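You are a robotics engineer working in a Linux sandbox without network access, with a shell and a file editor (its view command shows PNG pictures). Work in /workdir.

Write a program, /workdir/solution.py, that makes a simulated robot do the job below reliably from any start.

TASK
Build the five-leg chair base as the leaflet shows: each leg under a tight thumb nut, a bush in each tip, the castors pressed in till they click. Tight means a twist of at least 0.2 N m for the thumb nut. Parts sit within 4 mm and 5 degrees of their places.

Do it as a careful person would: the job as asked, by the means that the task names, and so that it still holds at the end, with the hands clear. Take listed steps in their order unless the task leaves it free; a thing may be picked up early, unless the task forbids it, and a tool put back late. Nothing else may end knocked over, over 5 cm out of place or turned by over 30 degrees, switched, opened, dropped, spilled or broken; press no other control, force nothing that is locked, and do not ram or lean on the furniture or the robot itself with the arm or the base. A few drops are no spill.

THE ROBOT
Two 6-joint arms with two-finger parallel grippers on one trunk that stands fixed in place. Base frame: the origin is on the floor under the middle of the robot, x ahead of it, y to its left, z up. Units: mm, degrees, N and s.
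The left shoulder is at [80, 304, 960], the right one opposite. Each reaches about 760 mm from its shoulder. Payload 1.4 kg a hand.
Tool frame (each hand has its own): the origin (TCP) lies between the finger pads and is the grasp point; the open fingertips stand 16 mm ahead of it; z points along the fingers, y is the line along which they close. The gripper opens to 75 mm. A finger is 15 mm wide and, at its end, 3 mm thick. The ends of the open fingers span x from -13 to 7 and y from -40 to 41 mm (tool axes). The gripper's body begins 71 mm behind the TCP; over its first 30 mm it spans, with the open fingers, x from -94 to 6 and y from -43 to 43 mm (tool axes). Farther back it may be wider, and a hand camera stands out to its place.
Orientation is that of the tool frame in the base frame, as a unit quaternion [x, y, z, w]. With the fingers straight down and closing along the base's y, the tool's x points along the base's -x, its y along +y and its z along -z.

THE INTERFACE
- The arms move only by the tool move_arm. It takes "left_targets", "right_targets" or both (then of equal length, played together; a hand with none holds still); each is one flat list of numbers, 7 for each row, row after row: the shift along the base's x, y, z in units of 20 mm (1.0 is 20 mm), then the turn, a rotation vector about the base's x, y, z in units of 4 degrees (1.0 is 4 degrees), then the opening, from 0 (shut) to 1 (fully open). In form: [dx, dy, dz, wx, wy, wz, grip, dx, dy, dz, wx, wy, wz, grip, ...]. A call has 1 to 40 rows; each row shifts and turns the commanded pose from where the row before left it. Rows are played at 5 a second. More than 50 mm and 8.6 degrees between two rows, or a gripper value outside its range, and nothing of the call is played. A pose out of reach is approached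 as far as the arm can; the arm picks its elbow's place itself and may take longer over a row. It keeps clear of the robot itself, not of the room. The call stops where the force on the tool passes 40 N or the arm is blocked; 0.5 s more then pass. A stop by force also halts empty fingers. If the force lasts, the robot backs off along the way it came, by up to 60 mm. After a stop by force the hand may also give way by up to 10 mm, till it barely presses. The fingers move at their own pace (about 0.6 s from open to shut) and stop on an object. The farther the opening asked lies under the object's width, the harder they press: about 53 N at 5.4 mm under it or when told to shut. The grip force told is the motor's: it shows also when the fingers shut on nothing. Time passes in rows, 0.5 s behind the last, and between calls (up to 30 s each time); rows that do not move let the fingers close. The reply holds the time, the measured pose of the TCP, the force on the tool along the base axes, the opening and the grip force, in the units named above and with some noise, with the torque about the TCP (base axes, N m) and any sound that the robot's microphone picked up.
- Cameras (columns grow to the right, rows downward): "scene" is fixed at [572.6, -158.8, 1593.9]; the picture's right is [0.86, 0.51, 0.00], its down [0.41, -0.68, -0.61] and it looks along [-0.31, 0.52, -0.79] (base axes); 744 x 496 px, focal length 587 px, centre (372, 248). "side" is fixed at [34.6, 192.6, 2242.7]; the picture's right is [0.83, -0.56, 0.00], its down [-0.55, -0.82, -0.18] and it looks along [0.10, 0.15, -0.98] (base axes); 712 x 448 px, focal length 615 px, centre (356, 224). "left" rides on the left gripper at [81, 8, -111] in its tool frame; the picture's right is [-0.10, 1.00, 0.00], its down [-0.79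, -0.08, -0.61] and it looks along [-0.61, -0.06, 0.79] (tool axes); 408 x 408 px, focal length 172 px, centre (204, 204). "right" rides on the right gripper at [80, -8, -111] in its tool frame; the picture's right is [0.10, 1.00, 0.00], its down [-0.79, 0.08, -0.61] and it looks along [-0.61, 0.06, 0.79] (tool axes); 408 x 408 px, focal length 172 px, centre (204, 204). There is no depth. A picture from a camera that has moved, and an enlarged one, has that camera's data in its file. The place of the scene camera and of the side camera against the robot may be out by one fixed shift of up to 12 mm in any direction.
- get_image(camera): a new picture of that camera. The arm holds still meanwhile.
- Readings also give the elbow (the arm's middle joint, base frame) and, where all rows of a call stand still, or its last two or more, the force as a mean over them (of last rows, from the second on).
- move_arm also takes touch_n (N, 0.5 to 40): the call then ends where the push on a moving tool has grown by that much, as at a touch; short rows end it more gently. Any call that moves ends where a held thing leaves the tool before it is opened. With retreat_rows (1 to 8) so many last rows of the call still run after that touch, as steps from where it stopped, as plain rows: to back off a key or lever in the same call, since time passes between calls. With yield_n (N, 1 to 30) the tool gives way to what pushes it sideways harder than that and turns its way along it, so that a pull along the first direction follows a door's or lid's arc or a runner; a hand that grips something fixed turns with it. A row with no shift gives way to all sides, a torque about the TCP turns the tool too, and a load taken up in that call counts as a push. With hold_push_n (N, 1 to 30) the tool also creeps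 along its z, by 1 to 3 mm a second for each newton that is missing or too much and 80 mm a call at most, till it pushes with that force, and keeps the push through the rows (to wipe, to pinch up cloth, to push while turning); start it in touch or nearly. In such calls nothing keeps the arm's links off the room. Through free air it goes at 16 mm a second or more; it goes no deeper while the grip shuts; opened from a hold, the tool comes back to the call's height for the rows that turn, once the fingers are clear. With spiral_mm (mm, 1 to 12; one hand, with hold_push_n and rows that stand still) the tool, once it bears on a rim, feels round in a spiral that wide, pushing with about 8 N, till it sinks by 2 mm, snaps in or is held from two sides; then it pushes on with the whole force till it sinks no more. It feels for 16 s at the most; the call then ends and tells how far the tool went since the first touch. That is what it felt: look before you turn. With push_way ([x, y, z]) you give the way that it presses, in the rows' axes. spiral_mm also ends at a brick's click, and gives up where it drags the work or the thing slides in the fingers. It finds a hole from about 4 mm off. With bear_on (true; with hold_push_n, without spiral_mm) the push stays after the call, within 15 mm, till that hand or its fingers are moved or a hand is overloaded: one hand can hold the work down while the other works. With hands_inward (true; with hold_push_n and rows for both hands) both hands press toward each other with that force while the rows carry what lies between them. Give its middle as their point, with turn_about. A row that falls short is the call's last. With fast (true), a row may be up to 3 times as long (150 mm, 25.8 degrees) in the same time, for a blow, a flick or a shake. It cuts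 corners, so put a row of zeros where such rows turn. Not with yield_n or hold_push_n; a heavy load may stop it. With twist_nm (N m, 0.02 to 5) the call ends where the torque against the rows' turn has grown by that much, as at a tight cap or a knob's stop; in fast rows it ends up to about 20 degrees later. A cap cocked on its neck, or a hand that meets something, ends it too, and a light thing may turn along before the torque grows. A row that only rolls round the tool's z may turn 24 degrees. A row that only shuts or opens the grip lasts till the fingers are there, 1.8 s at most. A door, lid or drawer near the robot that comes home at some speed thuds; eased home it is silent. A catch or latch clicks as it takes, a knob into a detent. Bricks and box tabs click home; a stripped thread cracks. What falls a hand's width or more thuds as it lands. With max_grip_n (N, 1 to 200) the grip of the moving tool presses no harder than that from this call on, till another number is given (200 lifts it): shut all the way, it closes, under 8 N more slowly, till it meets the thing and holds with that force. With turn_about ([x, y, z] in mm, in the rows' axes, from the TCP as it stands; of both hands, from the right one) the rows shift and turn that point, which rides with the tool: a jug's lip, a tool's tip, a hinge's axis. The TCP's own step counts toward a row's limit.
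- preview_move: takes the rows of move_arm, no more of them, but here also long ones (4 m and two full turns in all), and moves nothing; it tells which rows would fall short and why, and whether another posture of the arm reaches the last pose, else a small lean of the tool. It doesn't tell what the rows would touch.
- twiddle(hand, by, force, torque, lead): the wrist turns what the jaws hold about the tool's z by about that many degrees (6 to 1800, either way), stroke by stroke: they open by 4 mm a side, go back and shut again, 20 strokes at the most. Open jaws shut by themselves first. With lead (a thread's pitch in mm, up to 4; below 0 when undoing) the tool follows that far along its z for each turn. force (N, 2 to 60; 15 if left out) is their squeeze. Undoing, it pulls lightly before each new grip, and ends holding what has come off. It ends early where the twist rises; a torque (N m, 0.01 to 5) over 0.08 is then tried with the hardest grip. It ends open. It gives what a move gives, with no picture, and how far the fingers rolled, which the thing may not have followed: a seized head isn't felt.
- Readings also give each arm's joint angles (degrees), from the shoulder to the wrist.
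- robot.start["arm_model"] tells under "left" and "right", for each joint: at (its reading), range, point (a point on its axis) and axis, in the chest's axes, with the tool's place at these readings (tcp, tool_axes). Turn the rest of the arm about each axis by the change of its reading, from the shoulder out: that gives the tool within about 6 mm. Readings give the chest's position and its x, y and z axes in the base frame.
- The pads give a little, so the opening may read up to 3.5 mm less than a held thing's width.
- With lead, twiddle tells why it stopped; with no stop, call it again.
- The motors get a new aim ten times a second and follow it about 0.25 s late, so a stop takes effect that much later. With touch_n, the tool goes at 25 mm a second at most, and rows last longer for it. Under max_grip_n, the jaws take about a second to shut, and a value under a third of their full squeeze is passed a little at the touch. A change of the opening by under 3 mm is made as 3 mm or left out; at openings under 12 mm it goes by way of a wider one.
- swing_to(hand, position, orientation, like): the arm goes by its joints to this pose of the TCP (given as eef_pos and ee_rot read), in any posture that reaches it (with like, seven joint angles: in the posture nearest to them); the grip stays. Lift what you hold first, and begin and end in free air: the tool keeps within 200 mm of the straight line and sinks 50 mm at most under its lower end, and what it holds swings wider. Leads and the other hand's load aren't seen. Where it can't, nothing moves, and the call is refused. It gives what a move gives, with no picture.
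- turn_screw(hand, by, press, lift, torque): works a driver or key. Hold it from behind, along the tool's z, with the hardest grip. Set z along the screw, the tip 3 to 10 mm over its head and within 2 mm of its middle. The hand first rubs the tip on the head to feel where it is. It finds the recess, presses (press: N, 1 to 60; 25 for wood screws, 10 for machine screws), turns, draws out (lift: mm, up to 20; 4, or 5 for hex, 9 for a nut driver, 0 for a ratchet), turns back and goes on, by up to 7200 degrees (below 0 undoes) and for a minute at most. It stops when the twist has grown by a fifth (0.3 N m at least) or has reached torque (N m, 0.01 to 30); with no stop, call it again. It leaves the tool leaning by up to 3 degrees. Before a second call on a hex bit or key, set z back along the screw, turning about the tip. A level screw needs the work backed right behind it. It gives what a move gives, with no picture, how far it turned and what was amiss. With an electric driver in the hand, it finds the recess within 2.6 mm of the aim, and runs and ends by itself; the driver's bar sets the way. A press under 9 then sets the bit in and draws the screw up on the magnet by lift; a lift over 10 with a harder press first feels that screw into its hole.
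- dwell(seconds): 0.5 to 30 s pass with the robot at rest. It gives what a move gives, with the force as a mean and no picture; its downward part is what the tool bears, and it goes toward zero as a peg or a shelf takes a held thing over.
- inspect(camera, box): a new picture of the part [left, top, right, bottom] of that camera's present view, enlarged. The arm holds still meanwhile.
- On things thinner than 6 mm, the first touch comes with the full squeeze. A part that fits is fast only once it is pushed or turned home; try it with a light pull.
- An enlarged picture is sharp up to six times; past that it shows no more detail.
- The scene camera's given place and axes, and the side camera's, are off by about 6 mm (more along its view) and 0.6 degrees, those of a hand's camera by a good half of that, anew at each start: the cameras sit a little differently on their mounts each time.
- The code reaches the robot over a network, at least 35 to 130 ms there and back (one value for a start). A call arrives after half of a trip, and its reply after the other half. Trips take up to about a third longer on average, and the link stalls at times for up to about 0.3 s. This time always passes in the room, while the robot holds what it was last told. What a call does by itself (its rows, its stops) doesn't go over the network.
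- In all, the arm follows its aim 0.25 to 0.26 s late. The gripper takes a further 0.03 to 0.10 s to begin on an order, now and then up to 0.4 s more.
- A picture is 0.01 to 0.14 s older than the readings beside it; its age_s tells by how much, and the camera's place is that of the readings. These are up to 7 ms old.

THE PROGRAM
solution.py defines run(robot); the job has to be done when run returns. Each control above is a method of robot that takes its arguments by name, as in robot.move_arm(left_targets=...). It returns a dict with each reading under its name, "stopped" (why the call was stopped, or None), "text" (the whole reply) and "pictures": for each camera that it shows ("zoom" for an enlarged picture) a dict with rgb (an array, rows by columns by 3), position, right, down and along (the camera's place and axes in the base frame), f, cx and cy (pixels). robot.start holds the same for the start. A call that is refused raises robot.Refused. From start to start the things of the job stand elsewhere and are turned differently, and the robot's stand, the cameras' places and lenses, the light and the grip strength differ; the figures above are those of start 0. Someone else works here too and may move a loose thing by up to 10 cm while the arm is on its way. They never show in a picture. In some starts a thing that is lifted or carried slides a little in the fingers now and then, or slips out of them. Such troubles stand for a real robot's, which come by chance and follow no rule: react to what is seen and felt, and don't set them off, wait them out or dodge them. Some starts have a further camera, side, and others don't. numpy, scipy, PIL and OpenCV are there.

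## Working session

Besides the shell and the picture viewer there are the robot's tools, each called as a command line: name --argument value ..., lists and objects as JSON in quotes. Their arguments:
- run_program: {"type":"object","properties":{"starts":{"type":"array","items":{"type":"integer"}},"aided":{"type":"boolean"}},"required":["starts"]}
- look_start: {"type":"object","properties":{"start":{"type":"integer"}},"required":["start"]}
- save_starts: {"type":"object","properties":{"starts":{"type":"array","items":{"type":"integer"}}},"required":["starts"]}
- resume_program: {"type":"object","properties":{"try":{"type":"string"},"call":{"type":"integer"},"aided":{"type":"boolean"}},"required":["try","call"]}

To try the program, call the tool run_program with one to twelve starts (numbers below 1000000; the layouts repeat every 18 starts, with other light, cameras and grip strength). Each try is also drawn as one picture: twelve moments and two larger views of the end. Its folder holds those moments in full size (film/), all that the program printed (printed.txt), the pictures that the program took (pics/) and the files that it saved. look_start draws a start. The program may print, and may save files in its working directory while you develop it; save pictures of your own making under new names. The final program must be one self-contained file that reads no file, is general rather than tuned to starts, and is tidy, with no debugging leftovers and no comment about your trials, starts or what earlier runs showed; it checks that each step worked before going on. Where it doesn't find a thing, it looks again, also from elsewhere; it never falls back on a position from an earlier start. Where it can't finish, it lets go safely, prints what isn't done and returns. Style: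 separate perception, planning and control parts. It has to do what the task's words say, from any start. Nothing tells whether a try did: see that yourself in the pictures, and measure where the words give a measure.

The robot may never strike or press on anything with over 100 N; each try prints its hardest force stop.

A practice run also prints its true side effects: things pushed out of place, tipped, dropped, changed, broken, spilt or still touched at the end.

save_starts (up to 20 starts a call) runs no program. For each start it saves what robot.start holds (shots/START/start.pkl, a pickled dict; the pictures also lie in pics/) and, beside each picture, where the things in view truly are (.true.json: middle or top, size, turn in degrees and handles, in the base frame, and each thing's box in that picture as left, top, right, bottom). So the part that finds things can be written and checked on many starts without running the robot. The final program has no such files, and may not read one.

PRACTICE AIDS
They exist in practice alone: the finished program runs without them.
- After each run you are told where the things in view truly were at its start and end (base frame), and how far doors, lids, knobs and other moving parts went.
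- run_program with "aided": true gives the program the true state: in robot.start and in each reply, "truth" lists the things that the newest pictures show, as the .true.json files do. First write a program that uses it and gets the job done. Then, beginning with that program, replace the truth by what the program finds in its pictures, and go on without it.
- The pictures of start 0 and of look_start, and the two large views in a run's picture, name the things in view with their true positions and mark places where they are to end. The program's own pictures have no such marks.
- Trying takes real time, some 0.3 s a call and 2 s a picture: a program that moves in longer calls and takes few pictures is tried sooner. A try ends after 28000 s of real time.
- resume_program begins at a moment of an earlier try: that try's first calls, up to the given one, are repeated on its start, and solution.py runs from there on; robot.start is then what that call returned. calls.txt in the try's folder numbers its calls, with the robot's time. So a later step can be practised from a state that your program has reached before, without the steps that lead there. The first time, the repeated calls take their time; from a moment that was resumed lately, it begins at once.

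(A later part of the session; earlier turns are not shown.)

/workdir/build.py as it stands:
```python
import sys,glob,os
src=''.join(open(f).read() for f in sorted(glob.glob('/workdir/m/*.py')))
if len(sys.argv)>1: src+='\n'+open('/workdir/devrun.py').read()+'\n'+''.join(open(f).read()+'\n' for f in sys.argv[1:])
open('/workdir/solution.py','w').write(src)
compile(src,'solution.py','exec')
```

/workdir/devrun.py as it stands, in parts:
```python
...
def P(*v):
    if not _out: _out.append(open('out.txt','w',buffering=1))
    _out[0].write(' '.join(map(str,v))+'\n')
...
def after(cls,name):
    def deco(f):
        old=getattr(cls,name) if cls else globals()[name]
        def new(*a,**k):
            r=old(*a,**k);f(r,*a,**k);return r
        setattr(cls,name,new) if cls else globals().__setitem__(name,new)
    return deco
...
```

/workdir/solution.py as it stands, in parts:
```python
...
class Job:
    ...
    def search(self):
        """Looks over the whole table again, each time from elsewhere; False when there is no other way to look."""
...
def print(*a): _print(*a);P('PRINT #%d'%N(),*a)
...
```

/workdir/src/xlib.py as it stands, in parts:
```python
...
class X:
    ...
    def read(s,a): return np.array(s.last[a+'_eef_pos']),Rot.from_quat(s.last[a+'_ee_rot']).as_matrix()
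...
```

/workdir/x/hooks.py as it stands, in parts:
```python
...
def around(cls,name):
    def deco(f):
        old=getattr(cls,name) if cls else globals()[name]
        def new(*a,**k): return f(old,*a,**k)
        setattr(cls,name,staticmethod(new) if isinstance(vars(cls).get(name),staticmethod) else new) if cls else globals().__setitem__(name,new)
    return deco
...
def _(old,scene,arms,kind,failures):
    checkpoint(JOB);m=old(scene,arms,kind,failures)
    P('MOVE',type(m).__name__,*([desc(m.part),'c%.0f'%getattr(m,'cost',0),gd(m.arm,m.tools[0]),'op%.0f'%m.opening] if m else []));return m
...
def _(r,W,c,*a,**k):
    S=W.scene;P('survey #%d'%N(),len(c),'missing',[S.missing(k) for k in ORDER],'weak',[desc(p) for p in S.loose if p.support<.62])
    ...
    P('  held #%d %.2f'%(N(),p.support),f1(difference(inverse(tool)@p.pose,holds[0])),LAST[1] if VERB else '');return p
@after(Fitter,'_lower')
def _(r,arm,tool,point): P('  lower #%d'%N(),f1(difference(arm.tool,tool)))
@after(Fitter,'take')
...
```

```bash
cd /workdir && cat m/55_grasps.py
```

```text
# =============================================================================
# Planning: grasps, and the chain of picks and puts that brings a part to its seat
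# =============================================================================

class Grasps:
    """Ways to pinch a kind of part: poses of the tool in its frame, all round some closing lines.

    A line is a frame whose y runs between the pads, the width there, how far ahead
    of the TCP it may lie between the fingers (the best first), and a cost.
    """

    PAD_MIDDLE = -1.5

    def __init__(self, kind, lines):
        rows = []
        for (frame, width, aheads, cost), flip in itertools.product(lines, (0, 180)):
            points = np.r_[finger_points(width + 4), hand_points("left", width + 4)]
            for rank, ahead in enumerate(aheads):
                pinch = np.array([self.PAD_MIDDLE, 0, ahead])
                poses = frame @ turn_y(np.arange(0, 360, 10.0)) @ turn_z(flip) @ shift(*-pinch)
                clear = ~inside(transform(poses, points), SHAPES[kind].solids, 1.4).any(1)
                rows += [(pose, pinch, width, cost + 1.2 * rank) for pose in poses[clear]]
        self.poses, self.pinches, self.widths, self.costs = (np.array(column) for column in zip(*rows))


GRASPS = {
    "leg": Grasps("leg", [(shift(x, 0, 11) @ turn_x(roll), width, (11, 16), cost)
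                          for x, cost in ((-22, 0), (10, 0.5), (40, 2)) for roll, width in ((0, 24.9), (90, 22))]),
    "nut": Grasps("nut", [(shift(z=10.5), 25.6, (9, 12, 14.5), 0)]),
    "bush": Grasps("bush", [(shift(z=18.9), 24.1, (9.5, 12.5), 0), (shift(z=6), 16.9, (11,), 3)]),
    "castor": Grasps("castor", [(shift(8, 0, 32), 48.6, (8,), 0), (shift(*CASTOR_AXLE), 48.6, (8, 15), 1)]
                     + [(shift(*CASTOR_AXLE) @ shift(y=y) @ turn_y(-spin) @ turn_z(90), 50, (10,), 4)
                        for y in (-17, 17) for spin in (0, 51, -85)])}
# How far above its seat a part meets the stud or the rim, and how far above it the fingers let go.
ENTRY = {"leg": STUD_TOP - CHANNEL_FLOOR, "nut": STUD_TOP - CHANNEL_FLOOR - LEG_HEIGHT, "bush": BUSH_BODY,
         "castor": CASTOR_STEM}
RELEASE = {"leg": 0.0, "nut": 0.0, "bush": 8.0, "castor": 0.0}
STROKE = 95.0               # a nut is turned from this roll of the hand to its opposite
REGRASP_COST, HOPELESS = 12.0, 150.0


def hand_roll(side, tools):
    """How far tools that point down are turned from having the camera toward the shoulder."""
    return wrap(heading(-tools[..., :3, 0]) - heading(tools[..., :3, 3] - shoulder(side)))


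def reach_costs(arm, tools):
    """How awkward tool poses are for the arm; infinite where it does not reach them."""
    joints = arm.errors.joints_for(tools)
    room = np.minimum(joints - JOINT_LOW, JOINT_HIGH - joints)
    strain = (np.maximum(1 - room / [10, 15, 28, 15, 35, 12], 0) ** 2).sum(-1)
    tilt, lean = angle_between(tools[..., :3, 2], -UP), joints[..., 4] - 90
    return np.where((room >= 0).all(-1), 3 * strain + (tilt / 40) ** 2 + (lean / 50) ** 2, np.inf)


def clearance_costs(side, tools, opening, relief):
    """How cramped the hand is at tool poses; infinite where it would touch something."""
    fingers, hand = finger_points(opening), hand_points(side, opening)
    costs = np.where(relief.gap(tools, fingers, 2) > 1.2, 0.0, np.inf)
    for points, margin, height, cost in ((hand, 4, 3, np.inf), (fingers, 4, 2, 3), (fingers, 8, 2, 1),
                                         (hand, 8, 7, 4), (hand, 16, 12, 1.5)):
        left = np.flatnonzero(np.isfinite(costs))
        costs[left] += np.where(relief.gap(tools[left], points, margin) > height, 0, cost)
    return costs


def pose_costs(arm, tools, openings, relief):
    """The cost of putting the tool at each of any array of poses."""
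    shape, openings = tools.shape[:-2], np.broadcast_to(openings, tools.shape[:-2]).ravel()
    tools, costs = tools.reshape(-1, 4, 4), np.full(len(openings), np.inf)
    near = np.flatnonzero((tools[:, 2, 2] < -0.37) & (length(tools[:, :3, 3] - shoulder(arm.side)) < 790))
    for some in np.array_split(near, len(near) // 4000 + 1):
        costs[some] = reach_costs(arm, tools[some])
        some = some[np.isfinite(costs[some])]
        for opening in np.unique(openings[some]):
            alike = some[openings[some] == opening]
            costs[alike] += clearance_costs(arm.side, tools[alike], opening, relief)
    return costs.reshape(shape)


def lookout(arm, point, distance, aside, relief):
    """A tool pose from which the hand's camera sees the point clear of the fingers, at an angle aside; or None."""
    slant, roll, share = grid(np.arange(-12, 55, 6.0), np.arange(-90, 91, 45.0), np.array([1, 0.85, 0.7]))
    tools = (shift(*point) @ turn_z(heading(point - shoulder(arm.side))) @ turn_y(-slant) @ turn_x(aside)
             @ shift(z=distance * share) @ turn_z(roll) @ turn_y(12) @ FINGERS_DOWN @ shift(-80, 0, 111))
    costs = reach_costs(arm, tools) + (slant / 30) ** 2 + abs(roll) / 60 + 15 * (1 - share)
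    costs[relief.gap(tools, np.r_[finger_points(FULL_OPENING), hand_points(arm.side, FULL_OPENING)], 25) < 20] = np.inf
    return tools[costs.argmin()] if np.isfinite(costs.min()) else None


def twins(part):
    """The poses that a part may be said to have: all those round its axis, if it is round."""
    if part.kind not in ROUND:
        return part.pose[None]
    upward = part.pose[2, :3]
    return part.pose @ turn_z(heading(upward) * (abs(upward[2]) < 0.9) + np.arange(0, 360, 15.0))


def free_spots(scene, relief, kind):
    """Places on the board with room round them: some that both arms reach, and some by the left one."""
    x, y = grid(*[np.arange(-half + 32, half - 31, 12.0) for half in BOARD_HALF])
    places = transform(scene.board.pose, np.c_[x, y, 0 * x])
    radii = np.array([length((places - shoulder(side))[:, :2]) for side in MIRROR])
    least = 24 if kind in ROUND else 36
    cramped = sum(relief.top(places, margin) > scene.level + 1 for margin in (least + 12, least + 28))
    spots = []
    for remoteness, count in ((radii.max(0), 7 * (kind != "leg")), (abs(radii[0] - 380), 3 + 5 * (kind == "leg"))):
        ranks = np.where(relief.top(places, least) > scene.level + 1, np.inf, remoteness + 35 * cramped)
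        for _ in range(count):
            if np.isfinite(ranks.min()):
                spots.append(places[ranks.argmin()])
                ranks[length(places - spots[-1]) < 40 + 30 * (kind == "leg")] = np.inf
    return spots


# Turns by which a part may be let go askew, to topple into its way of lying.
TOPPLES = {"leg": [turn_x(-28), turn_x(28)], "nut": [], "bush": [], "castor": [turn_y(-32)]}


def stagings(scene, relief, kind, rests):
    """Poses in which a part can be put down, the numbers of the states they lead to, and which are askew."""
    shape, yaws, rows = SHAPES[kind], turn_z(np.arange(0, 360, 15.0)), []
    points = shape.edges(np.array([0, 0, 500.0]))[0][::3]
    for spot, number in itertools.product(free_spots(scene, relief, kind), rests):
        rest, first = RESTS[kind][number], len(rows)
        poses = shift(*spot) @ yaws @ rest
        under = relief.top(transform(poses, points), 10)
        roomy = (under < scene.level + 1).all(1) & ((under < scene.level - 1).mean(1) < 0.15)
        for yaw, pose in zip(yaws[roomy], poses[roomy]):
            state = first if stands(kind, rest) else len(rows)
            rows.append((pose, state, False))
            for topple in TOPPLES[kind] * (len(rests) > 2 and number == 0):
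                askew = topple @ rest
                askew[:3, 3] += transform(rest, MIDDLES[kind]) - transform(askew, MIDDLES[kind])
                rows.append((shift(*spot) @ yaw @ shift(z=3 - transform(askew, points)[:, 2].min()) @ askew, state, True))
    if not rows:
        raise Trouble("there is no room to put a part down")
    return (np.array(column) for column in zip(*rows))


class Pick:
    """A planned pick: the tool's pose, the opening, and the part's pose in the tool frame once the pads bear."""

    def __init__(self, planner, cost, arm, part, pose, number, skew, opening):
        grasps = GRASPS[part.kind]
        self.planner, self.cost, self.arm, self.part, self.opening = planner, cost, arm, part, opening
        self.pinch, self.width = grasps.pinches[number], grasps.widths[number]
        self.hold, self.twin = inverse(grasps.poses[number]), inverse(part.pose) @ pose
        self.tools = (pose @ grasps.poses[number] @ shift(*self.pinch) @ skew @ shift(*-self.pinch))[None]


class Planner:
    """Finds by value iteration what it costs to get a part of one kind from each grasp to an open seat.

    With no open seat the aim is only to get it out of the way. A wide planner also
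    tries the unusual ways of lying.
    """

    # Turns of the hand about its x and z away from a true grasp; the part gives way to the pads.
    SKEWS = {False: ([0], [0]), True: ([-20, -12, 0, 12, 20], [-30, -15, 0, 15, 30])}

    def __init__(self, scene, arms, kind, places, wide=False):
        self.scene, self.arms, self.kind, self.relief = scene, arms, kind, scene.relief()
        rests = range(len(RESTS[kind]) if wide else 1 + (kind == "castor"))
        self.stagings, states, askew = stagings(scene, self.relief, kind, rests)
        seats = [(place, pose) for place in places for pose in twins(Body(kind, scene.seat(kind, place)))]
        self.places, self.seats = [place for place, _ in seats], np.reshape([pose for _, pose in seats], (-1, 4, 4))
        grasps = GRASPS[kind]
        seat = {arm: self._seat_costs(arm, grasps.poses, grasps.widths).min(0, initial=np.inf) for arm in arms}
        put = {arm: self._put_costs(arm, grasps.poses, grasps.widths) for arm in arms}
        self.onward = np.full(len(states), np.inf if places else 0.0) + 10 * askew
        for _ in range(5):
            self.holding = {arm: np.minimum(seat[arm], (put[arm] + self.onward[:, None]).min(0)) + grasps.costs
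                            for arm in arms}
            if places:
                picks = np.min([(put[arm] + self.holding[arm]).min(1) for arm in arms], 0)
                values = np.full(len(states), np.inf)
                np.minimum.at(values, states[~askew], picks[~askew])
                self.onward = REGRASP_COST + values[states] + 10 * askew

    def _put_costs(self, arm, grasps, widths):
        return pose_costs(arm, shift(z=0.5) @ self.stagings[:, None] @ grasps, widths + 16, self.relief)

    def _seat_costs(self, arm, grasps, widths):
        kind, tools = self.kind, self.seats[:, None] @ grasps
        costs = pose_costs(arm, shift(z=RELEASE[kind]) @ tools, widths + 10, self.relief)
        left = np.isfinite(costs)
        costs[left] += reach_costs(arm, shift(z=ENTRY[kind] + 12) @ tools[left])
        costs += angle_between(abs(grasps[:, :3, 1]), np.array([0, 1.0, 0])) ** 2 / 20
        costs += (angle_between(grasps[:, :3, 2], -UP) / (12 if kind == "castor" else 16)) ** 2
        if kind == "nut":
            costs[:, angle_between(grasps[:, :3, 2], -UP) > 6] = np.inf
            return costs + abs(hand_roll(arm.side, tools) - STROKE) / 25
        camera_behind = transform(grasps, [80, 0, -111])[:, 0] > 0
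        return costs + {"leg": 3, "bush": 0, "castor": 6}[kind] * camera_behind

    def best_pick(self, part, skewed=False, relief=None, failures=()):
        """The pick of this part that leads to a seat most cheaply, if there is one."""
        grasps, poses, best = GRASPS[self.kind], twins(part), None
        leans, rolls = grid(*map(np.array, self.SKEWS[skewed]))
        skews, skew_costs = turn_x(leans) @ turn_z(rolls), (leans / 9) ** 2 + (rolls / 14) ** 2
        for arm, (spare, cost) in itertools.product(self.arms, ((18, 0), (11, 2.5))):
            tilts = angle_between((poses[:, None] @ grasps.poses)[..., :3, 2], -UP)
            twin, number = np.nonzero(np.isfinite(self.holding[arm]) & (tilts < 72))
            tools = poses[twin] @ grasps.poses[number] @ shift(*grasps.pinches[number].T)
            slant = 90 - angle_between(tools[:, :3, 1], UP)
            tools = tools[:, None] @ skews @ shift(*-grasps.pinches[number].T)[:, None]
            openings = grasps.widths[number] + spare
            costs = pose_costs(arm, tools, openings[:, None], relief or self.relief) + skew_costs + cost
            costs += (self.holding[arm][number] + (slant / 15) ** 2)[:, None]
            for failed in failures:
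                costs += 15 * (abs(tools - failed)[..., :3, :] < [0.35, 0.35, 0.35, 15]).all((-1, -2))
            if costs.min(initial=np.inf) < (best.cost if best else HOPELESS):
                row, column = np.unravel_index(costs.argmin(), costs.shape)
                best = Pick(self, costs.min(), arm, part, poses[twin[row]], number[row], skews[column], openings[row])
        return best

    def destination(self, arm, may_seat=True):
        """Where the arm best takes what it holds: the place (None for the board) and the part's pose there."""
        grasp, width = inverse(arm.hold)[None], np.array([arm.width])
        put, seat = self._put_costs(arm, grasp, width)[:, 0], self._seat_costs(arm, grasp, width)[:, 0]
        put = put + np.minimum(self.onward, 1e3)
        if may_seat and seat.min(initial=np.inf) < put.min():
            return self.places[seat.argmin()], self.seats[seat.argmin()]
        return None, self.stagings[put.argmin()] if np.isfinite(put.min()) else None


class Drag:
    """A planned pull with the shut fingertips on a part that is too far off for a pinch."""

    opening = 0.0

    def __init__(self, arm, part, tools):
        self.arm, self.part, self.tools = arm, part, tools


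def plan_drag(arms, part, relief):
    """The drag that brings the part nearest to an arm, if there is one; the relief is without the part."""
    outline, drag, least = part.points(), None, np.inf
    top = np.r_[outline[:, :2].mean(0), outline[:, 2].max()]
    arm = min(arms, key=lambda arm: length(top - shoulder(arm.side)))
    away = unit((top - shoulder(arm.side)) * [1, 1, 0])
    tilt, roll, beyond = grid(np.arange(30, 68, 1.5), np.arange(-100, 101, 10.0), np.arange(0, 16.1, 2))
    turns = turn_z(heading(away)) @ turn_y(-tilt) @ turn_z(roll) @ FINGERS_DOWN
    tips = transform(turns, finger_points(0)[:8])
    lowest = tips[np.arange(len(tips)), tips[..., 2].argmin(1)]
    tools = shift(*(top + beyond[:, None] * away - lowest).T) @ turns
    costs = pose_costs(arm, tools, 0.0, relief) - 1.5 * beyond
    tools, costs = tools[np.isfinite(costs)], costs[np.isfinite(costs)]
    for turn, distance in itertools.product(np.arange(-75, 76, 15.0), (20, 35, 50)):
        moves = np.linspace(0, -distance, 4)[:, None] * transform(turn_z(turn), away)
        if len(tools) and relief.top(outline + moves[1:, None], 2).max() < outline[:, 2].min() + 3:
            paths = shift(*moves.T) @ tools[:, None]
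            totals = costs + pose_costs(arm, paths[:, 1:], 0.0, relief).mean(1) + 0.4 * moves[-1] @ away
            if totals.min() < least:
                drag, least = Drag(arm, part, paths[totals.argmin()]), totals.min()
    return drag


def next_move(scene, planner, part, failures, depth=0):
    """The pick of a part, or else what has to come first: a drag, or the pick of a part that is in the way."""
    arms, others = planner.arms, [other for other in scene.loose if other is not part]
    move = planner.best_pick(part, True, None, failures)
    if move or depth > 2:
        return move
    wanted = planner.best_pick(part, True, scene.relief(without=others))
    if not wanted:
        move = plan_drag(arms, part, scene.relief(without=[part]))
        wanted = None if move else plan_drag(arms, part, scene.relief(without=scene.loose))
    if wanted:
        near = [other for other in others if length(other.position - part.position) < 300]
        clashing = [other for other in near if np.isinf(
            clearance_costs(wanted.arm.side, wanted.tools, wanted.opening, Relief(0.0).plus([other]))).any()]
        for other in sorted(clashing or near, key=lambda other: length(other.position - part.position))[:2]:
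            move = move or next_move(scene, Planner(scene, arms, other.kind, [], True), other, failures, depth + 1)
    return move


def choose_move(scene, arms, kind, failures):
    """What is best done next to get a part of this kind fitted; the plain ways are tried first."""
    for wide in (False, True):
        planner = Planner(scene, arms, kind, scene.open_places(kind), wide)
        for skewed in (False, True):
            picks = [pick for part in scene.supply(kind) if (pick := planner.best_pick(part, skewed, None, failures))]
            if picks:
                return min(picks, key=lambda pick: pick.cost)
    moves = (next_move(scene, planner, part, failures) for part in scene.supply(kind))
    return next((move for move in moves if move), None)


def hub_goal(scene):
    """The shift that brings all of the hub's seats within the left arm's reach, clear of the loose parts."""
    away = (scene.hub.position - shoulder("left")) * [1, 1, 0]
    needed = np.clip(length(away), 365, 408) - length(away)
    if abs(needed) < 12:
        return None
    relief, outline = Relief(0.0).plus(scene.loose), scene.hub.points()
    turns = np.arange(-30, 31, 10.0)
    moves = transform(turn_z(turns), unit(away)) * needed / np.cos(np.radians(turns))[:, None]
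    touched = [(relief.top(outline + move * np.linspace(0.2, 1, 5)[:, None, None], 6) > 0).sum() for move in moves]
    return moves[np.argmin(touched + abs(turns) / 10)]


def hub_grasp(scene, arm):
    """The tool pose at which the arm pinches the ring in the middle of the hub."""
    tilt, roll, height = grid(np.arange(0, 41, 4.0), np.arange(-30, 31, 6.0), np.arange(42, 47, 1.0))
    tools = (shift(*scene.hub.position) @ shift(z=height) @ turn_z(heading(scene.hub.position - shoulder(arm.side)) + roll)
             @ turn_y(-tilt) @ FINGERS_DOWN @ shift(-Grasps.PAD_MIDDLE, 0, -12))
    costs = pose_costs(arm, tools, 70.0, scene.relief()) + 2 * height + abs(roll) / 15
    if np.isinf(costs.min()):
        raise Trouble("the hub cannot be reached")
    return tools[costs.argmin()]
```

```bash
cd /workdir && python - <<'E'
s=open('x/hooks.py').read()
s=s.replace("@after(Fitter,'_lower')\ndef _(r,arm,tool,point): P(","@around(Fitter,'_lower')\ndef _(old,arm,tool,point): old(arm,tool,point);P(")
open('x/hooks.py','w').write(s)
E
cat runs/031_start2/out.txt | head -20; ls runs/031_start2 runs/031_start4; python build.py x/hooks.py
```

```text
survey #108 8 missing [0, -1, 0, 0] weak []
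CK 108 t198 cpu67
hub [-40.5 7.4 -0.0] [0.2 0.8 0.0 0.0 0.0 0.1]
Traceback (most recent call last):
  File "solution.py", line 2576, in run
    try: main(R)
         ~~~~^^^
  File "solution.py", line 2670, in main
    try: JOB.do()
         ~~~~~~^^
  File "solution.py", line 2422, in do
    self.place_hub()
    ~~~~~~~~~~~~~~^^
  File "solution.py", line 2430, in place_hub
    self.attempt(self.fitter.shift_hub, self.shop.arms["left"], way)
    ~~~~~~~~~~~~^^^^^^^^^^^^^^^^^^^^^^^^^^^^^^^^^^^^^^^^^^^^^^^^^^^^
  File "solution.py", line 2469, in attempt
    step(*arguments)
    ~~~~^^^^^^^^^^^^
  File "solution.py", line 2589, in new
runs/031_start2:
calls.txt
ck_108.pkl
film
film.png
log.pkl
o0060_obs.jpg
o0063_obs.jpg
o0066_obs.jpg
o0069_obs.jpg
o0073_obs.jpg
o0076_obs.jpg
o0079_obs.jpg
o0082_obs.jpg
o0086_obs.jpg
o0089_obs.jpg
o0092_obs.jpg
o0095_obs.jpg
o0098_obs.jpg
o0101_obs.jpg
o0104_obs.jpg
o0107_obs.jpg
o0111_obs.jpg
out.txt
pics
printed.txt
solution.py

runs/031_start4:
calls.txt
ck_108.pkl
film
film.png
log.pkl
o0060_obs.jpg
o0063_obs.jpg
o0066_obs.jpg
o0069_obs.jpg
o0073_obs.jpg
o0076_obs.jpg
o0079_obs.jpg
o0082_obs.jpg
o0086_obs.jpg
o0089_obs.jpg
o0092_obs.jpg
o0095_obs.jpg
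o0098_obs.jpg
o0101_obs.jpg
o0104_obs.jpg
o0107_obs.jpg
o0111_obs.jpg
out.txt
pics
printed.txt
solution.py
```

run_program --starts '[2,4]' --aided true

```text
start 2: the program ran to its end; ended at 1587 s after 1122 calls; force stops 0; side effects: star leg is still touched; picture: runs/032_start2/film.png
truly, at the start (base frame, mm): base hub middle [490.0, 200.0, 779.0], turned -90.0 degrees; base leg middle [345.0, 544.0, 760.0], turned -90.0 degrees; castor bush middle [303.0, -97.0, 760.0], turned -64.0 degrees; base leg middle [409.0, 544.0, 760.0], turned -90.0 degrees; castor bush middle [442.0, -122.0, 760.0], turned 122.0 degrees; base leg middle [473.0, 544.0, 760.0], turned -90.0 degrees; castor bush middle [483.0, -99.0, 760.0], turned -1.0 degrees; base leg middle [537.0, 544.0, 760.0], turned -90.0 degrees; castor bush middle [721.0, -126.0, 751.0], turned -5.0 degrees; base leg middle [619.0, 524.0, 760.0], turned -79.0 degrees; castor bush middle [659.0, -113.0, 760.0], turned 157.0 degrees; thumb nut middle [343.0, -41.0, 757.0], turned 128.0 degrees; braked castor middle [263.0, -369.0, 762.0], turned 173.0 degrees; thumb nut middle [408.0, -38.0, 757.0], turned -60.0 degrees; braked castor middle [416.0, -180.0, 788.0], turned 0.0 degrees; thumb nut middle [502.0, -26.0, 757.0], turned -1.0 degrees
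truly, at the end (base frame, mm): base hub middle [487.0, 201.0, 779.0], turned -90.0 degrees; base leg middle [381.0, 201.0, 786.0], turned 180.0 degrees; castor bush middle [301.0, -97.0, 760.0], turned -64.0 degrees; base leg middle [463.0, 89.0, 786.0], turned -108.0 degrees; castor bush middle [440.0, -122.0, 760.0], turned 122.0 degrees; base leg middle [519.0, 186.0, 869.0], turned -64.0 degrees; castor bush middle [481.0, -98.0, 760.0], turned -1.0 degrees; base leg middle [462.0, 314.0, 786.0], turned 108.0 degrees; castor bush middle [721.0, -126.0, 751.0], turned -5.0 degrees; base leg middle [595.0, 271.0, 786.0], turned 36.0 degrees; castor bush middle [657.0, -112.0, 760.0], turned 157.0 degrees; thumb nut middle [341.0, -41.0, 757.0], turned 128.0 degrees; braked castor middle [263.0, -369.0, 762.0], turned 173.0 degrees; thumb nut middle [406.0, -38.0, 757.0], turned -60.0 degrees; braked castor middle [414.0, -180.0, 788.0], turned -1.0 degrees; thumb nut middle [500.0, -26.0, 757.0], turned -1.0 degrees
trouble: the leg does not sink into its channel
trouble: the leg does not sink into its channel
trouble: the leg does not sink into its channel
trouble: the leg does not sink into its channel
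trouble: the leg is not where it was
trouble: the leg does not sink into its channel
rm, planner.destination(arm, False)[1])
    ~~~~~~~~~~~~~~~~~~~~^^^^^^^^^^^^^^^^^^^^^^^^^^^^^^^^^^^^^^^^^
  File "solution.py", line 2195, in put_down
    self.shop.travel(arm, shift(z=16) @ pose @ inverse(arm.hold))
                          ~~~~~~~~~~~~^~~~~~
ValueError: matmul: Input operand 1 does not have enough dimensions (has 0, gufunc core with signature (n?,k),(k,m?)->(n?,m?) requires 1)

start 4: the program ran to its end; ended at 989 s after 627 calls; force stops 1, the hardest at 40 N; side effects: none; picture: runs/032_start4/film.png
truly, at the start (base frame, mm): base hub middle [490.0, 200.0, 779.0], turned -90.0 degrees; base leg middle [345.0, 544.0, 760.0], turned -90.0 degrees; castor bush middle [325.0, -110.0, 760.0], turned -90.0 degrees; base leg middle [409.0, 544.0, 760.0], turned -90.0 degrees; castor bush middle [374.0, -96.0, 760.0], turned 12.0 degrees; base leg middle [473.0, 544.0, 760.0], turned -90.0 degrees; castor bush middle [483.0, -130.0, 760.0], turned -59.0 degrees; base leg middle [537.0, 544.0, 760.0], turned -90.0 degrees; castor bush middle [548.0, -25.0, 760.0], turned 98.0 degrees; base leg middle [601.0, 544.0, 760.0], turned -90.0 degrees; castor bush middle [636.0, -29.0, 760.0], turned 71.0 degrees; thumb nut middle [325.0, -50.0, 757.0], turned -90.0 degrees; braked castor middle [340.0, -180.0, 788.0], turned 0.0 degrees; thumb nut middle [379.0, -38.0, 757.0], turned 83.0 degrees; braked castor middle [447.0, -213.0, 777.0], turned 40.0 degrees; thumb nut middle [477.0, -50.0, 757.0], turned -90.0 degrees
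truly, at the end (base frame, mm): base hub middle [485.0, 201.0, 779.0], turned -90.0 degrees; base leg middle [460.0, 89.0, 786.0], turned -108.0 degrees; castor bush middle [322.0, -109.0, 760.0], turned -90.0 degrees; base leg middle [460.0, 314.0, 786.0], turned 108.0 degrees; castor bush middle [371.0, -95.0, 760.0], turned 12.0 degrees; base leg middle [378.0, 202.0, 786.0], turned 180.0 degrees; castor bush middle [480.0, -129.0, 760.0], turned -59.0 degrees; base leg middle [517.0, 510.0, 762.0], turned -92.0 degrees; castor bush middle [545.0, -24.0, 760.0], turned 98.0 degrees; base leg middle [586.0, 455.0, 760.0], turned -90.0 degrees; castor bush middle [633.0, -28.0, 760.0], turned 71.0 degrees; thumb nut middle [322.0, -49.0, 757.0], turned -90.0 degrees; braked castor middle [337.0, -180.0, 788.0], turned 0.0 degrees; thumb nut middle [376.0, -37.0, 757.0], turned 83.0 degrees; braked castor middle [441.0, -214.0, 773.0], turned 45.0 degrees; thumb nut middle [474.0, -49.0, 757.0], turned -90.0 degrees
trouble: the left arm stopped: stopped in row 12 (left hand): the held thing left the tool; the commanded pose is now the measured one
trouble: the hand met something on its way down
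trouble: the leg does not sink into its channel
trouble: the leg is not where it was
trouble: the hand met something on its way down
gave up the left arm stopped: stopped in row 9 (left hand): the force on the tool passed its limit at 40 N (the readings are from after the stop); the commanded pose is now the measured one
not done: 2 of the five leg parts
not done: 5 of the five nut parts
not done: 5 of the five bush parts
not done: 5 of the five castor parts
```

```bash
cd /workdir; cut -c1-260 runs/032_start2/out.txt | head -120
```

```text
survey #108 8 missing [0, 0, -1, 0] weak []
CK 108 t198 cpu66
  lower #114 [-0.4 -0.1 1.2 0.2 0.2 -0.0]
  !! move_arm #123 stopped in row 3 (left hand): the arm was blocked; the commanded pose is now the measured one []
  !! move_arm #124 stopped in row 6 (left hand): the arm was blocked; the commanded pose is now the measured one []
  !! move_arm #125 stopped in row 6 (left hand): the arm was blocked; the commanded pose is now the measured one []
  !! move_arm #126 stopped in row 6 (left hand): the arm was blocked; the commanded pose is now the measured one []
  !! move_arm #127 stopped in row 6 (left hand): the arm was blocked; the commanded pose is now the measured one []
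  !! move_arm #128 stopped in row 6 (left hand): the arm was blocked; the commanded pose is now the measured one []
  !! move_arm #129 stopped in row 6 (left hand): the arm was blocked; the commanded pose is now the measured one []
  !! move_arm #130 stopped in row 6 (left hand): the arm was blocked; the commanded pose is now the measured one []
  !! move_arm #131 stopped in row 6 (left hand): the arm was blocked; the commanded pose is now the measured one []
  !! move_arm #132 stopped in row 6 (left hand): the arm was blocked; the commanded pose is now the measured one []
  !! move_arm #133 stopped in row 6 (left hand): the arm was blocked; the commanded pose is now the measured one []
  !! move_arm #134 stopped in row 6 (left hand): the arm was blocked; the commanded pose is now the measured one []
  !! move_arm #135 stopped in row 6 (left hand): the arm was blocked; the commanded pose is now the measured one []
  !! move_arm #136 stopped in row 6 (left hand): the arm was blocked; the commanded pose is now the measured one []
  !! move_arm #137 stopped in row 6 (left hand): the arm was blocked; the commanded pose is now the measured one []
  !! move_arm #138 stopped in row 6 (left hand): the arm was blocked; the commanded pose is now the measured one []
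  !! move_arm #139 stopped in row 6 (left hand): the arm was blocked; the commanded pose is now the measured one []
  !! move_arm #140 stopped in row 6 (left hand): the arm was blocked; the commanded pose is now the measured one []
  !! move_arm #141 stopped in row 6 (left hand): the arm was blocked; the commanded pose is now the measured one []
  !! move_arm #142 stopped in row 6 (left hand): the arm was blocked; the commanded pose is now the measured one []
  !! move_arm #143 stopped in row 6 (left hand): the arm was blocked; the commanded pose is now the measured one []
  !! move_arm #144 stopped in row 6 (left hand): the arm was blocked; the commanded pose is now the measured one []
  !! move_arm #145 stopped in row 6 (left hand): the arm was blocked; the commanded pose is now the measured one []
  !! move_arm #146 stopped in row 6 (left hand): the arm was blocked; the commanded pose is now the measured one []
  !! move_arm #147 stopped in row 6 (left hand): the arm was blocked; the commanded pose is now the measured one []
  !! move_arm #148 stopped in row 6 (left hand): the arm was blocked; the commanded pose is now the measured one []
  !! move_arm #149 stopped in row 6 (left hand): the arm was blocked; the commanded pose is now the measured one []
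  !! move_arm #150 stopped in row 6 (left hand): the arm was blocked; the commanded pose is now the measured one []
  !! move_arm #151 stopped in row 6 (left hand): the arm was blocked; the commanded pose is now the measured one []
  !! move_arm #152 stopped in row 6 (left hand): the arm was blocked; the commanded pose is now the measured one []
  !! move_arm #153 stopped in row 6 (left hand): the arm was blocked; the commanded pose is now the measured one []
  !! move_arm #154 stopped in row 6 (left hand): the arm was blocked; the commanded pose is now the measured one []
  !! move_arm #155 stopped in row 6 (left hand): the arm was blocked; the commanded pose is now the measured one []
hub [-40.4 7.3 -0.0] [-0.3 0.3 0.0 0.0 0.0 0.1] 1/500 12/497 12/496 13/494 14/494 14/493 13/492 15/490 2/496 3/496 2/495 3/495 2/495 2/495 2/495 3/495 2/495 1/495 2/495 2/495 2/495 2/495 2/495 2/495 1/495 2/495 1/495 1/494 2/494 2/494 2/494 2/494 1/494 2/494 3
CK 160 t326 cpu68
  lower #169 [0.9 -1.2 2.0 -0.2 0.0 -0.0]
  !! move_arm #177 stopped in row 3 (left hand): the arm was blocked; the commanded pose is now the measured one []
  !! move_arm #178 stopped in row 5 (left hand): the arm was blocked; the commanded pose is now the measured one []
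  !! move_arm #179 stopped in row 5 (left hand): the arm was blocked; the commanded pose is now the measured one []
  !! move_arm #180 stopped in row 5 (left hand): the arm was blocked; the commanded pose is now the measured one []
  !! move_arm #181 stopped in row 6 (left hand): the arm was blocked; the commanded pose is now the measured one []
  !! move_arm #182 stopped in row 6 (left hand): the arm was blocked; the commanded pose is now the measured one []
  !! move_arm #183 stopped in row 6 (left hand): the arm was blocked; the commanded pose is now the measured one []
  !! move_arm #184 stopped in row 6 (left hand): the arm was blocked; the commanded pose is now the measured one []
  !! move_arm #185 stopped in row 6 (left hand): the arm was blocked; the commanded pose is now the measured one []
  !! move_arm #186 stopped in row 6 (left hand): the arm was blocked; the commanded pose is now the measured one []
  !! move_arm #187 stopped in row 6 (left hand): the arm was blocked; the commanded pose is now the measured one []
  !! move_arm #188 stopped in row 6 (left hand): the arm was blocked; the commanded pose is now the measured one []
  !! move_arm #189 stopped in row 6 (left hand): the arm was blocked; the commanded pose is now the measured one []
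  !! move_arm #190 stopped in row 6 (left hand): the arm was blocked; the commanded pose is now the measured one []
  !! move_arm #191 stopped in row 6 (left hand): the arm was blocked; the commanded pose is now the measured one []
  !! move_arm #192 stopped in row 6 (left hand): the arm was blocked; the commanded pose is now the measured one []
  !! move_arm #193 stopped in row 6 (left hand): the arm was blocked; the commanded pose is now the measured one []
  !! move_arm #194 stopped in row 6 (left hand): the arm was blocked; the commanded pose is now the measured one []
  !! move_arm #195 stopped in row 6 (left hand): the arm was blocked; the commanded pose is now the measured one []
  !! move_arm #196 stopped in row 6 (left hand): the arm was blocked; the commanded pose is now the measured one []
  !! move_arm #197 stopped in row 6 (left hand): the arm was blocked; the commanded pose is now the measured one []
  !! move_arm #198 stopped in row 6 (left hand): the arm was blocked; the commanded pose is now the measured one []
  !! move_arm #199 stopped in row 6 (left hand): the arm was blocked; the commanded pose is now the measured one []
  !! move_arm #200 stopped in row 6 (left hand): the arm was blocked; the commanded pose is now the measured one []
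  !! move_arm #201 stopped in row 6 (left hand): the arm was blocked; the commanded pose is now the measured one []
  !! move_arm #202 stopped in row 6 (left hand): the arm was blocked; the commanded pose is now the measured one []
  !! move_arm #203 stopped in row 6 (left hand): the arm was blocked; the commanded pose is now the measured one []
  !! move_arm #204 stopped in row 6 (left hand): the arm was blocked; the commanded pose is now the measured one []
  !! move_arm #205 stopped in row 6 (left hand): the arm was blocked; the commanded pose is now the measured one []
  !! move_arm #206 stopped in row 6 (left hand): the arm was blocked; the commanded pose is now the measured one []
  !! move_arm #207 stopped in row 6 (left hand): the arm was blocked; the commanded pose is now the measured one []
  !! move_arm #208 stopped in row 6 (left hand): the arm was blocked; the commanded pose is now the measured one []
  !! move_arm #209 stopped in row 6 (left hand): the arm was blocked; the commanded pose is now the measured one []
  !! move_arm #210 stopped in row 6 (left hand): the arm was blocked; the commanded pose is now the measured one []
hub [-40.0 7.2 -0.0] [-0.2 0.0 0.0 0.0 0.0 -0.0] 2/500 11/498 13/496 13/495 11/494 14/494 14/492 2/497 1/497 2/497 2/496 2/496 3/496 3/496 2/496 2/496 2/496 2/496 2/496 2/496 2/496 2/496 3/495 3/495 2/494 3/494 3/495 2/495 2/495 1/495 2/495 2/495 1/495 2/495 2
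CK 215 t429 cpu69
  lower #220 [-1.0 -1.5 -0.3 0.2 0.3 -0.1]
  !! move_arm #230 stopped in row 3 (left hand): the arm was blocked; the commanded pose is now the measured one []
  !! move_arm #231 stopped in row 5 (left hand): the arm was blocked; the commanded pose is now the measured one []
  !! move_arm #232 stopped in row 5 (left hand): the arm was blocked; the commanded pose is now the measured one []
  !! move_arm #233 stopped in row 5 (left hand): the arm was blocked; the commanded pose is now the measured one []
  !! move_arm #234 stopped in row 6 (left hand): the arm was blocked; the commanded pose is now the measured one []
  !! move_arm #235 stopped in row 5 (left hand): the arm was blocked; the commanded pose is now the measured one []
  !! move_arm #236 stopped in row 6 (left hand): the arm was blocked; the commanded pose is now the measured one []
  !! move_arm #237 stopped in row 6 (left hand): the arm was blocked; the commanded pose is now the measured one []
  !! move_arm #238 stopped in row 6 (left hand): the arm was blocked; the commanded pose is now the measured one []
  !! move_arm #239 stopped in row 6 (left hand): the arm was blocked; the commanded pose is now the measured one []
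  !! move_arm #240 stopped in row 6 (left hand): the arm was blocked; the commanded pose is now the measured one []
  !! move_arm #241 stopped in row 6 (left hand): the arm was blocked; the commanded pose is now the measured one []
  !! move_arm #242 stopped in row 6 (left hand): the arm was blocked; the commanded pose is now the measured one []
  !! move_arm #243 stopped in row 6 (left hand): the arm was blocked; the commanded pose is now the measured one []
  !! move_arm #244 stopped in row 6 (left hand): the arm was blocked; the commanded pose is now the measured one []
  !! move_arm #245 stopped in row 6 (left hand): the arm was blocked; the commanded pose is now the measured one []
  !! move_arm #246 stopped in row 6 (left hand): the arm was blocked; the commanded pose is now the measured one []
  !! move_arm #247 stopped in row 6 (left hand): the arm was blocked; the commanded pose is now the measured one []
  !! move_arm #248 stopped in row 6 (left hand): the arm was blocked; the commanded pose is now the measured one []
  !! move_arm #249 stopped in row 6 (left hand): the arm was blocked; the commanded pose is now the measured one []
  !! move_arm #250 stopped in row 6 (left hand): the arm was blocked; the commanded pose is now the measured one []
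  !! move_arm #251 stopped in row 6 (left hand): the arm was blocked; the commanded pose is now the measured one []
  !! move_arm #252 stopped in row 6 (left hand): the arm was blocked; the commanded pose is now the measured one []
  !! move_arm #253 stopped in row 6 (left hand): the arm was blocked; the commanded pose is now the measured one []
  !! move_arm #254 stopped in row 6 (left hand): the arm was blocked; the commanded pose is now the measured one []
  !! move_arm #255 stopped in row 6 (left hand): the arm was blocked; the commanded pose is now the measured one []
  !! move_arm #256 stopped in row 6 (left hand): the arm was blocked; the commanded pose is now the measured one []
  !! move_arm #257 stopped in row 6 (left hand): the arm was blocked; the commanded pose is now the measured one []
  !! move_arm #258 stopped in row 6 (left hand): the arm was blocked; the commanded pose is now the measured one []
  !! move_arm #259 stopped in row 6 (left hand): the arm was blocked; the commanded pose is now the measured one []
  !! move_arm #260 stopped in row 6 (left hand): the arm was blocked; the commanded pose is now the measured one []
  !! move_arm #261 stopped in row 6 (left hand): the arm was blocked; the commanded pose is now the measured one []
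hub [-39.8 7.2 -0.0] [-0.3 0.2 0.0 0.0 0.0 0.0] 3/498 12/495 11/494 11/493 13/493 13/492 13/492 12/491 14/488 2/495 1/495 2/494 3/493 3/494 2/494 3/494 2/494 2/494 1/494 2/494 2/494 2/494 2/494 2/493 3/493 2/493 3/493 2/493 3/493 3/493 1/493 2/493 1/493 3/493 
CK 266 t525 cpu71
  lower #271 [-0.2 0.1 0.7 0.2 0.3 -0.1]
  !! move_arm #281 stopped in row 3 (left hand): the arm was blocked; the commanded pose is now the measured one []
  !! move_arm #282 stopped in row 5 (left hand): the arm was blocked; the commanded pose is now the measured one []
  !! move_arm #283 stopped in row 5 (left hand): the arm was blocked; the commanded pose is now the measured one []
  !! move_arm #284 stopped in row 5 (left hand): the arm was blocked; the commanded pose is now the measured one []
  !! move_arm #285 stopped in row 5 (left hand): the arm was blocked; the commanded pose is now the measured one []
  !! move_arm #286 stopped in row 6 (left hand): the arm was blocked; the commanded pose is now the measured one []
  !! move_arm #287 stopped in row 6 (left hand): the arm was blocked; the commanded pose is now the measured one []
  !! move_arm #288 stopped in row 6 (left hand): the arm was blocked; the commanded pose is now the measured one []
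  !! move_arm #289 stopped in row 6 (left hand): the arm was blocked; the commanded pose is now the measured one []
```

```bash
cd /workdir && cat > show.py <<'E'
import sys,re
f=sys.argv[1];a=int(sys.argv[2]) if len(sys.argv)>2 else 0;b=int(sys.argv[3]) if len(sys.argv)>3 else 10**9
n=0;prev=None;c=0
for l in open(f'runs/{f}/out.txt'):
    m=re.search(r'(?:#|CK )(\d+)',l)
    if m:n=int(m.group(1))
    if not a<=n<=b: continue
    l=l.rstrip().replace('; the commanded pose is now the measured one','').replace('stopped in ','').replace(' hand)',')').replace('-0.0 ','0 ').replace(' 0.0',' 0').replace('[0.0','[0')
    k=re.sub(r'[\d.]+','',l) if '!!' in l else None
    if k and k==prev: c+=1;continue
    if c: print('   (x%d)'%c);c=0
    prev=k;print(l[:230])
E
python show.py 032_start2 310 720; ls -la --time-style=full-iso runs/032_start2/solution.py runs/032_start2/out.txt runs/032_start2/ck_108.pkl runs/031_start2/out.txt
```

```text
  !! move_arm #310 row 6 (left): the arm was blocked []
   (x2)
hub [-39.5 7.1 -0.0] [-0.3 0.1 0 0 0 0] 4/498 12/495 13/494 13/493 13/492 12/492 14/492 10/491 15/488 1/494 2/494 1/494 1/494 1/494 2/494 1/493 2/493 2/494 2/494 1/494 2/493 2/494 2/493 2/493 3/493 2/493 2/493 2/493 2/492 2/492 2/
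CK 317 t620 cpu72
MOVE Pick leg [537 564 757] t0 115/0.79 c3 l t10 J5+8 J6-114 el59 op43
  recheck #320 True [0.3 0.2 0 0 0 0] cam[4.9 -0.7 -0.2 -0.2 0 -0.1] leg 0.94[0.3 0.2 0 0]
  lower #332 [2.4 12.0 -0.4 12.4 -7.8 -0.3]
  held #336 0.99 [3.4 -3.2 -0.2 7.3 1.0 3.3]
  take True w24.7/24.9 [-13.6 -3.2 -3.9 7.6 -12.0 2.5]
  dest 0 [464. 107. 772.] t0 l t23 J5+22 J6-69 el72
  held #339 0.92 [-0.1 0.4 0.9 0.1 0.5 -0.2]
  held #342 0.93 [-0.1 -0.1 0.4 -0.1 -1.3 -0.2]
  held #345 0.85 [0.1 -0.2 -0.4 -0.1 0.4 0.1]
  held #348 0.94 [-0.1 0.2 0.4 0 -0.8 -0.1]
  held #351 0.92 [0.1 0 -0.8 -0.1 0.4 0]
  enter #361 True 0 h26.7 [-1.8 1.1 25.2 1.5 0.1 0.1] F [-2.0 2.8 1.3]
  sink #370 False h17.3 [-2.1 -1.4 14.9 2.1 -0.6 -0.6] F [0.9 -0.9 3.5]
PRINT #370 trouble: the leg does not sink into its channel
  dest None [352.  66. 746.] t0 l t24 J5+22 J6-80 el107
  held #375 1.00 [0.2 0 -0.1 -0.2 1.2 0.1]
  lower #387 [4.9 1.9 3.2 -0.3 0.9 0.3]
  recheck #392 True [5.4 -1.8 -3.2 0.3 -0.9 0.6] cam[0.8 1.2 0.3 0 0 0.2] leg 0.50[3.0 -0.3 0 -1.9]
survey #401 1 missing [0, 0, -1, 0] weak []
CK 401 t728 cpu79
MOVE Pick leg [359  64 759] t1 111/0.87 c2 l t1 J5-1 J6-90 el101 op43
  recheck #404 True [3.0 2.2 0 0 0 -0.1] cam[3.2 3.5 -0.1 0.1 0.2 0] leg 0.98[3.0 2.2 0 -0.1]
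  lower #407 [0.3 1.1 -1.0 0 0.6 0.2]
  held #411 0.96 [1.3 0 1.4 -0.4 -0.4 0.1]
  take True w24.7/24.9 [0.5 0 0.9 -0.4 -0.1 0.1]
  dest 3 [465. 335. 772.] t0 l t0 J5-2 J6+94 el100
  held #415 0.99 [0.5 0.4 -0.7 -0.3 0.1 -0.2]
  held #418 1.00 [0 0.2 -0.1 -0.5 0.1 0]
  held #430 1.00 [0 0.1 0 -0.4 -0.1 0]
  held #442 0.98 [0 0 0 -0.1 0 -0.0]
  held #445 0.99 [0 -0.2 0.1 0.3 -0.1 -0.0]
  enter #447 True 0 h27.6 [-2.6 2.6 27.8 -0.2 1.1 0.4] F [-6.5 -1.0 -0.8]
  sink #451 True h-0.1 [-1.9 1.5 -0.1 -0.2 0.4 0.1] F [2.2 -0.3 7.1]
  verify #456 leg 3 cam[0.8 -1.9 0.5 -0.1 -0.1 -0.2] hub 0.92[0.1 0.4 0 0] leg 0.98[-0.6 0.9 0 -0.1] legyaw -0.07
CK 456 t800 cpu82
MOVE Pick leg [345 565 757] t0 102/0.81 c4 l t0 J5-1 J6+41 el100 op43
  recheck #459 True [-3.7 0.3 0 0 0 0] cam[0.2 -0.7 -1.4 -0.2 -0.1 0.1] leg 0.95[-3.7 0.3 0 0]
  lower #461 [-1.6 1.2 1.0 -0.2 0.2 0.1]
  held #465 0.91 [-1.1 0.1 -1.7 0.3 -0.4 -0.1]
  take True w24.7/24.9 [-0.1 0.1 -0.2 0.3 -0.6 -0.1]
  dest 4 [382. 220. 772.] t0 l t1 J5-2 J6+11 el106
  held #468 0.94 [-0.1 -0.1 0.2 0.2 -0.1 0.1]
  held #471 0.92 [0 -0.1 -0.1 0.2 0.1 0]
  enter #472 True 0 h29.0 [-0.8 0.6 30.4 0 1.1 -0.2] F [-4.0 0.2 0.6]
  sink #477 True h0.3 [-0.7 -0.1 1.1 -0.3 0.6 -0.2] F [3.7 -0.9 5.3]
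  verify #482 leg 4 cam[0.5 0.2 -0.4 0.1 -0.2 0.1] hub 0.93[0.1 -0.3 0 -0.0] leg 0.87[-0.3 0.5 0.1 -0.3] legyaw -0.30
CK 482 t832 cpu84
MOVE Pick leg [409 564 757] t0 119/0.80 c4 l t0 J5-2 J6+47 el83 op43
  recheck #485 True [-3.4 0.7 0 0 0 -0.1] cam[0.6 -1.2 -0.8 -0.2 -0.2 -0.0] leg 0.95[-3.4 0.6 0 -0.1]
  lower #487 [0.8 0.5 1.3 -0.2 0 -0.0]
  held #491 0.93 [0.4 0.3 -1.8 -0.1 -0.1 -0.2]
  take True w24.7/24.9 [0.6 0.3 0.2 -0.1 -0.3 -0.2]
  dest 0 [464. 108. 772.] t0 l t0 J5-2 J6+91 el79
  held #494 0.88 [0.1 0 -0.3 0.2 0.3 0.2]
  held #497 0.96 [-0.4 0 0.4 -0.1 -0.1 0.1]
  held #500 0.94 [0 0 0.1 0 0 -0.0]
  held #503 0.96 [0.1 0.2 -0.2 -0.4 0.2 0.1]
  held #506 0.91 [0.4 -0.1 -0.2 0.1 -0.2 -0.2]
  enter #511 True 0 h23.8 [-0.5 0.7 23.4 0.4 0.1 -0.1] F [8.3 -3.9 -2.7]
  sink #520 False h18.3 [-0.2 1.3 17.6 0.4 -0.4 -0.2] F [1.2 -0.7 6.8]
PRINT #520 trouble: the leg does not sink into its channel
  dest None [329. 570. 746.] t0 l t0 J5-1 J6-102 el110
  held #526 0.91 [0 -0.1 0 0.2 -0.3 -0.0]
  lower #536 [2.2 1.7 5.3 0.3 -0.1 -0.2]
  recheck #541 True [0.7 -1.1 0 0 0 0.1] cam[1.2 0.2 3.2 0.1 0.6 0.1] leg 0.98[0.7 -1.1 0 0.1]
survey #550 1 missing [0, 0, -1, 0] weak []
CK 550 t923 cpu90
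MOVE Pick leg [332 571 762] t0 162/0.80 c1 l t0 J5-1 J6+65 el104 op43
  recheck #553 True [5.2 -4.7 0 0 0 -0.3] cam[6.1 -6.5 3.1 0.1 -0.2 -0.0] leg 0.98[5.2 -4.7 0 -0.3]
  take False w42.9/24.9
CK 553 t929 cpu91
MOVE Pick leg [337 566 762] t0 162/0.80 c1 l t0 J5-1 J6+66 el104 op43
  recheck #556 True [0.2 0 0 0 0 0] cam[7.3 -6.5 3.4 0 -0.2 -0.1] leg 0.99[0.2 0 0 0]
  lower #559 [-1.0 -0.1 0.9 0.1 0.3 -0.0]
  held #563 0.97 [0.6 0.2 -1.5 -0.3 0.7 -0.3]
  take True w24.7/24.9 [1.3 0.2 -0.5 -0.3 0.9 -0.3]
  dest 0 [464. 108. 772.] t0 l t1 J5-3 J6-79 el71
  held #567 0.96 [0.1 0 0.7 -0.1 -0.5 -0.1]
  held #570 0.97 [0 0 0.1 -0.1 -0.1 -0.0]
  held #581 0.97 [0 0 -0.1 0.1 0.1 0.1]
  enter #582 True 0 h26.4 [-0.1 1.8 26.5 0.2 0.9 0.2] F [-3.5 1.7 0.2]
  sink #586 True h-1.2 [-1.3 0.6 -1.3 0.1 0.1 -0.4] F [-2.8 1.4 4.8]
  verify #591 leg 0 cam[0.2 -1.1 0.7 -0.1 -0.1 -0.1] hub 0.92[-0.1 -0.1 0 0] leg 0.96[-0.5 1.0 0 -0.5] legyaw -0.56
CK 591 t976 cpu93
MOVE Pick leg [473 564 757] t0 124/0.82 c15 l t0 J5-2 J6+48 el47 op43
  recheck #595 True [5.9 2.4 12.7 -116.7 -5.7 -133.4] cam[0.6 -2.3 -0.4 -0.3 0 -0.1] leg 0.40[-3.8 -0.1 0 0.6]
  take False w42.6/24.9
CK 595 t988 cpu95
MOVE Pick leg [619 544 757] t0 109/0.83 c17 l t28 J5-25 J6-86 el29 op43
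  recheck #598 True [-1.0 1.4 0 0 0 -0.6] cam[2.1 -0.8 0.2 0 -0.7 -0.1] leg 0.75[-1.1 1.4 0 -0.5]
  lower #600 [0.5 0.1 -0.6 0.1 -0.3 -0.3]
  held #604 0.62 [2.7 0.1 -5.4 0.1 2.3 -0.1]
  take True w24.3/24.9 [4.8 0.1 -4.7 0.1 4.8 -0.1]
  dest 2 [597. 291. 772.] t0 l t25 J5+14 J6+34 el57
  held #607 0.59 [-0.8 0.1 -1.1 0 -0.9 -0.1]
  held #617 0.55 [0.3 0 0.1 -0.1 0.3 0.1]
  held #626 0.55 [0.5 0 0.2 -0.2 0.6 0.3]
  held #629 0.48 [-0.2 -0.1 0.4 0.4 -0.3 -0.4]
  enter #633 False 0 h30.6 [-1.3 -0.1 29.8 -0.4 0.5 -0.0] F [10.2 -0.4 5.0]
  held #636 0.59 [0.1 0.2 -1.5 -0.3 0.6 0.2]
  held #639 0.56 [-0.3 -0.2 0.4 0.5 -0.4 -0.5]
  held #642 0.56 [0.6 0 -0.1 -0.1 0.7 0.3]
  held #652 0.55 [0.1 0 -0.1 -0.2 0.2 0]
  held #658 0.54 [-0.5 0.1 -0.3 0 -0.5 -0.1]
  enter #663 True 0 h27.4 [0.2 0.1 27.4 0 0 -0.3] F [8.3 -0.6 2.8]
  sink #672 False h26.3 [0.6 0.1 26.4 -0.1 -0.1 -0.4] F [1.2 -0.6 5.2]
PRINT #672 trouble: the leg does not sink into its channel
  dest None [329. 570. 746.] t0 l t25 J5-0 J6-3 el124
  held #677 0.85 [-3.3 -0.8 4.1 0.3 7.6 0.8]
  lower #680 [0.3 0.4 0.2 -0.2 0.3 0.1]
  recheck #685 True [-0.6 0.8 0 0 0 0.3] cam[-0.1 0.3 0.2 -0.1 -0.1 -0.1] leg 0.98[-0.6 0.8 0 0.3]
survey #694 1 missing [0, 0, -1, 0] weak []
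CK 694 t1108 cpu102
MOVE Pick leg [329 572 757] t0 122/0.83 c4 l t20 J5-1 J6-3 el119 op43
  recheck #697 True [2.8 0 0 0 0 -0.0] cam[4.2 -1.4 -2.3 -0.4 0 -0.1] leg 0.98[2.8 0 0 -0.0]
  lower #700 [0.5 0.5 1.3 0.2 -0.1 -0.0]
  held #704 0.98 [-0.2 0.1 -0.6 -0.2 -0.3 -0.2]
  take True w24.3/24.9 [1.1 0.1 0.5 -0.2 -0.1 -0.2]
  dest 2 [596. 287. 772.] t0 l t20 J5+11 J6+33 el49
  held #707 0.92 [0.3 0 0.2 0 0.3 0]
  held #710 0.91 [0.5 -0.2 0.8 0.2 1.0 0.1]
  held #713 0.91 [-0.1 0 -0.1 0 -0.1 0]
  held #716 0.91 [-0.4 0.4 -1.0 -0.5 -0.6 0.1]
  held #719 0.95 [0 -0.1 0.1 0.3 0 -0.2]
-rw-r--r-- 1 agent agent   1588 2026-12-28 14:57:15.542657177 +0000 runs/031_start2/out.txt
-rw-r--r-- 1 agent agent  40194 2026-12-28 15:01:56.644760218 +0000 runs/032_start2/ck_108.pkl
-rw-r--r-- 1 agent agent  31497 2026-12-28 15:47:39.940875926 +0000 runs/032_start2/out.txt
-rw-r--r-- 1 agent agent 131720 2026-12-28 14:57:50.868301874 +0000 runs/032_start2/solution.py
```

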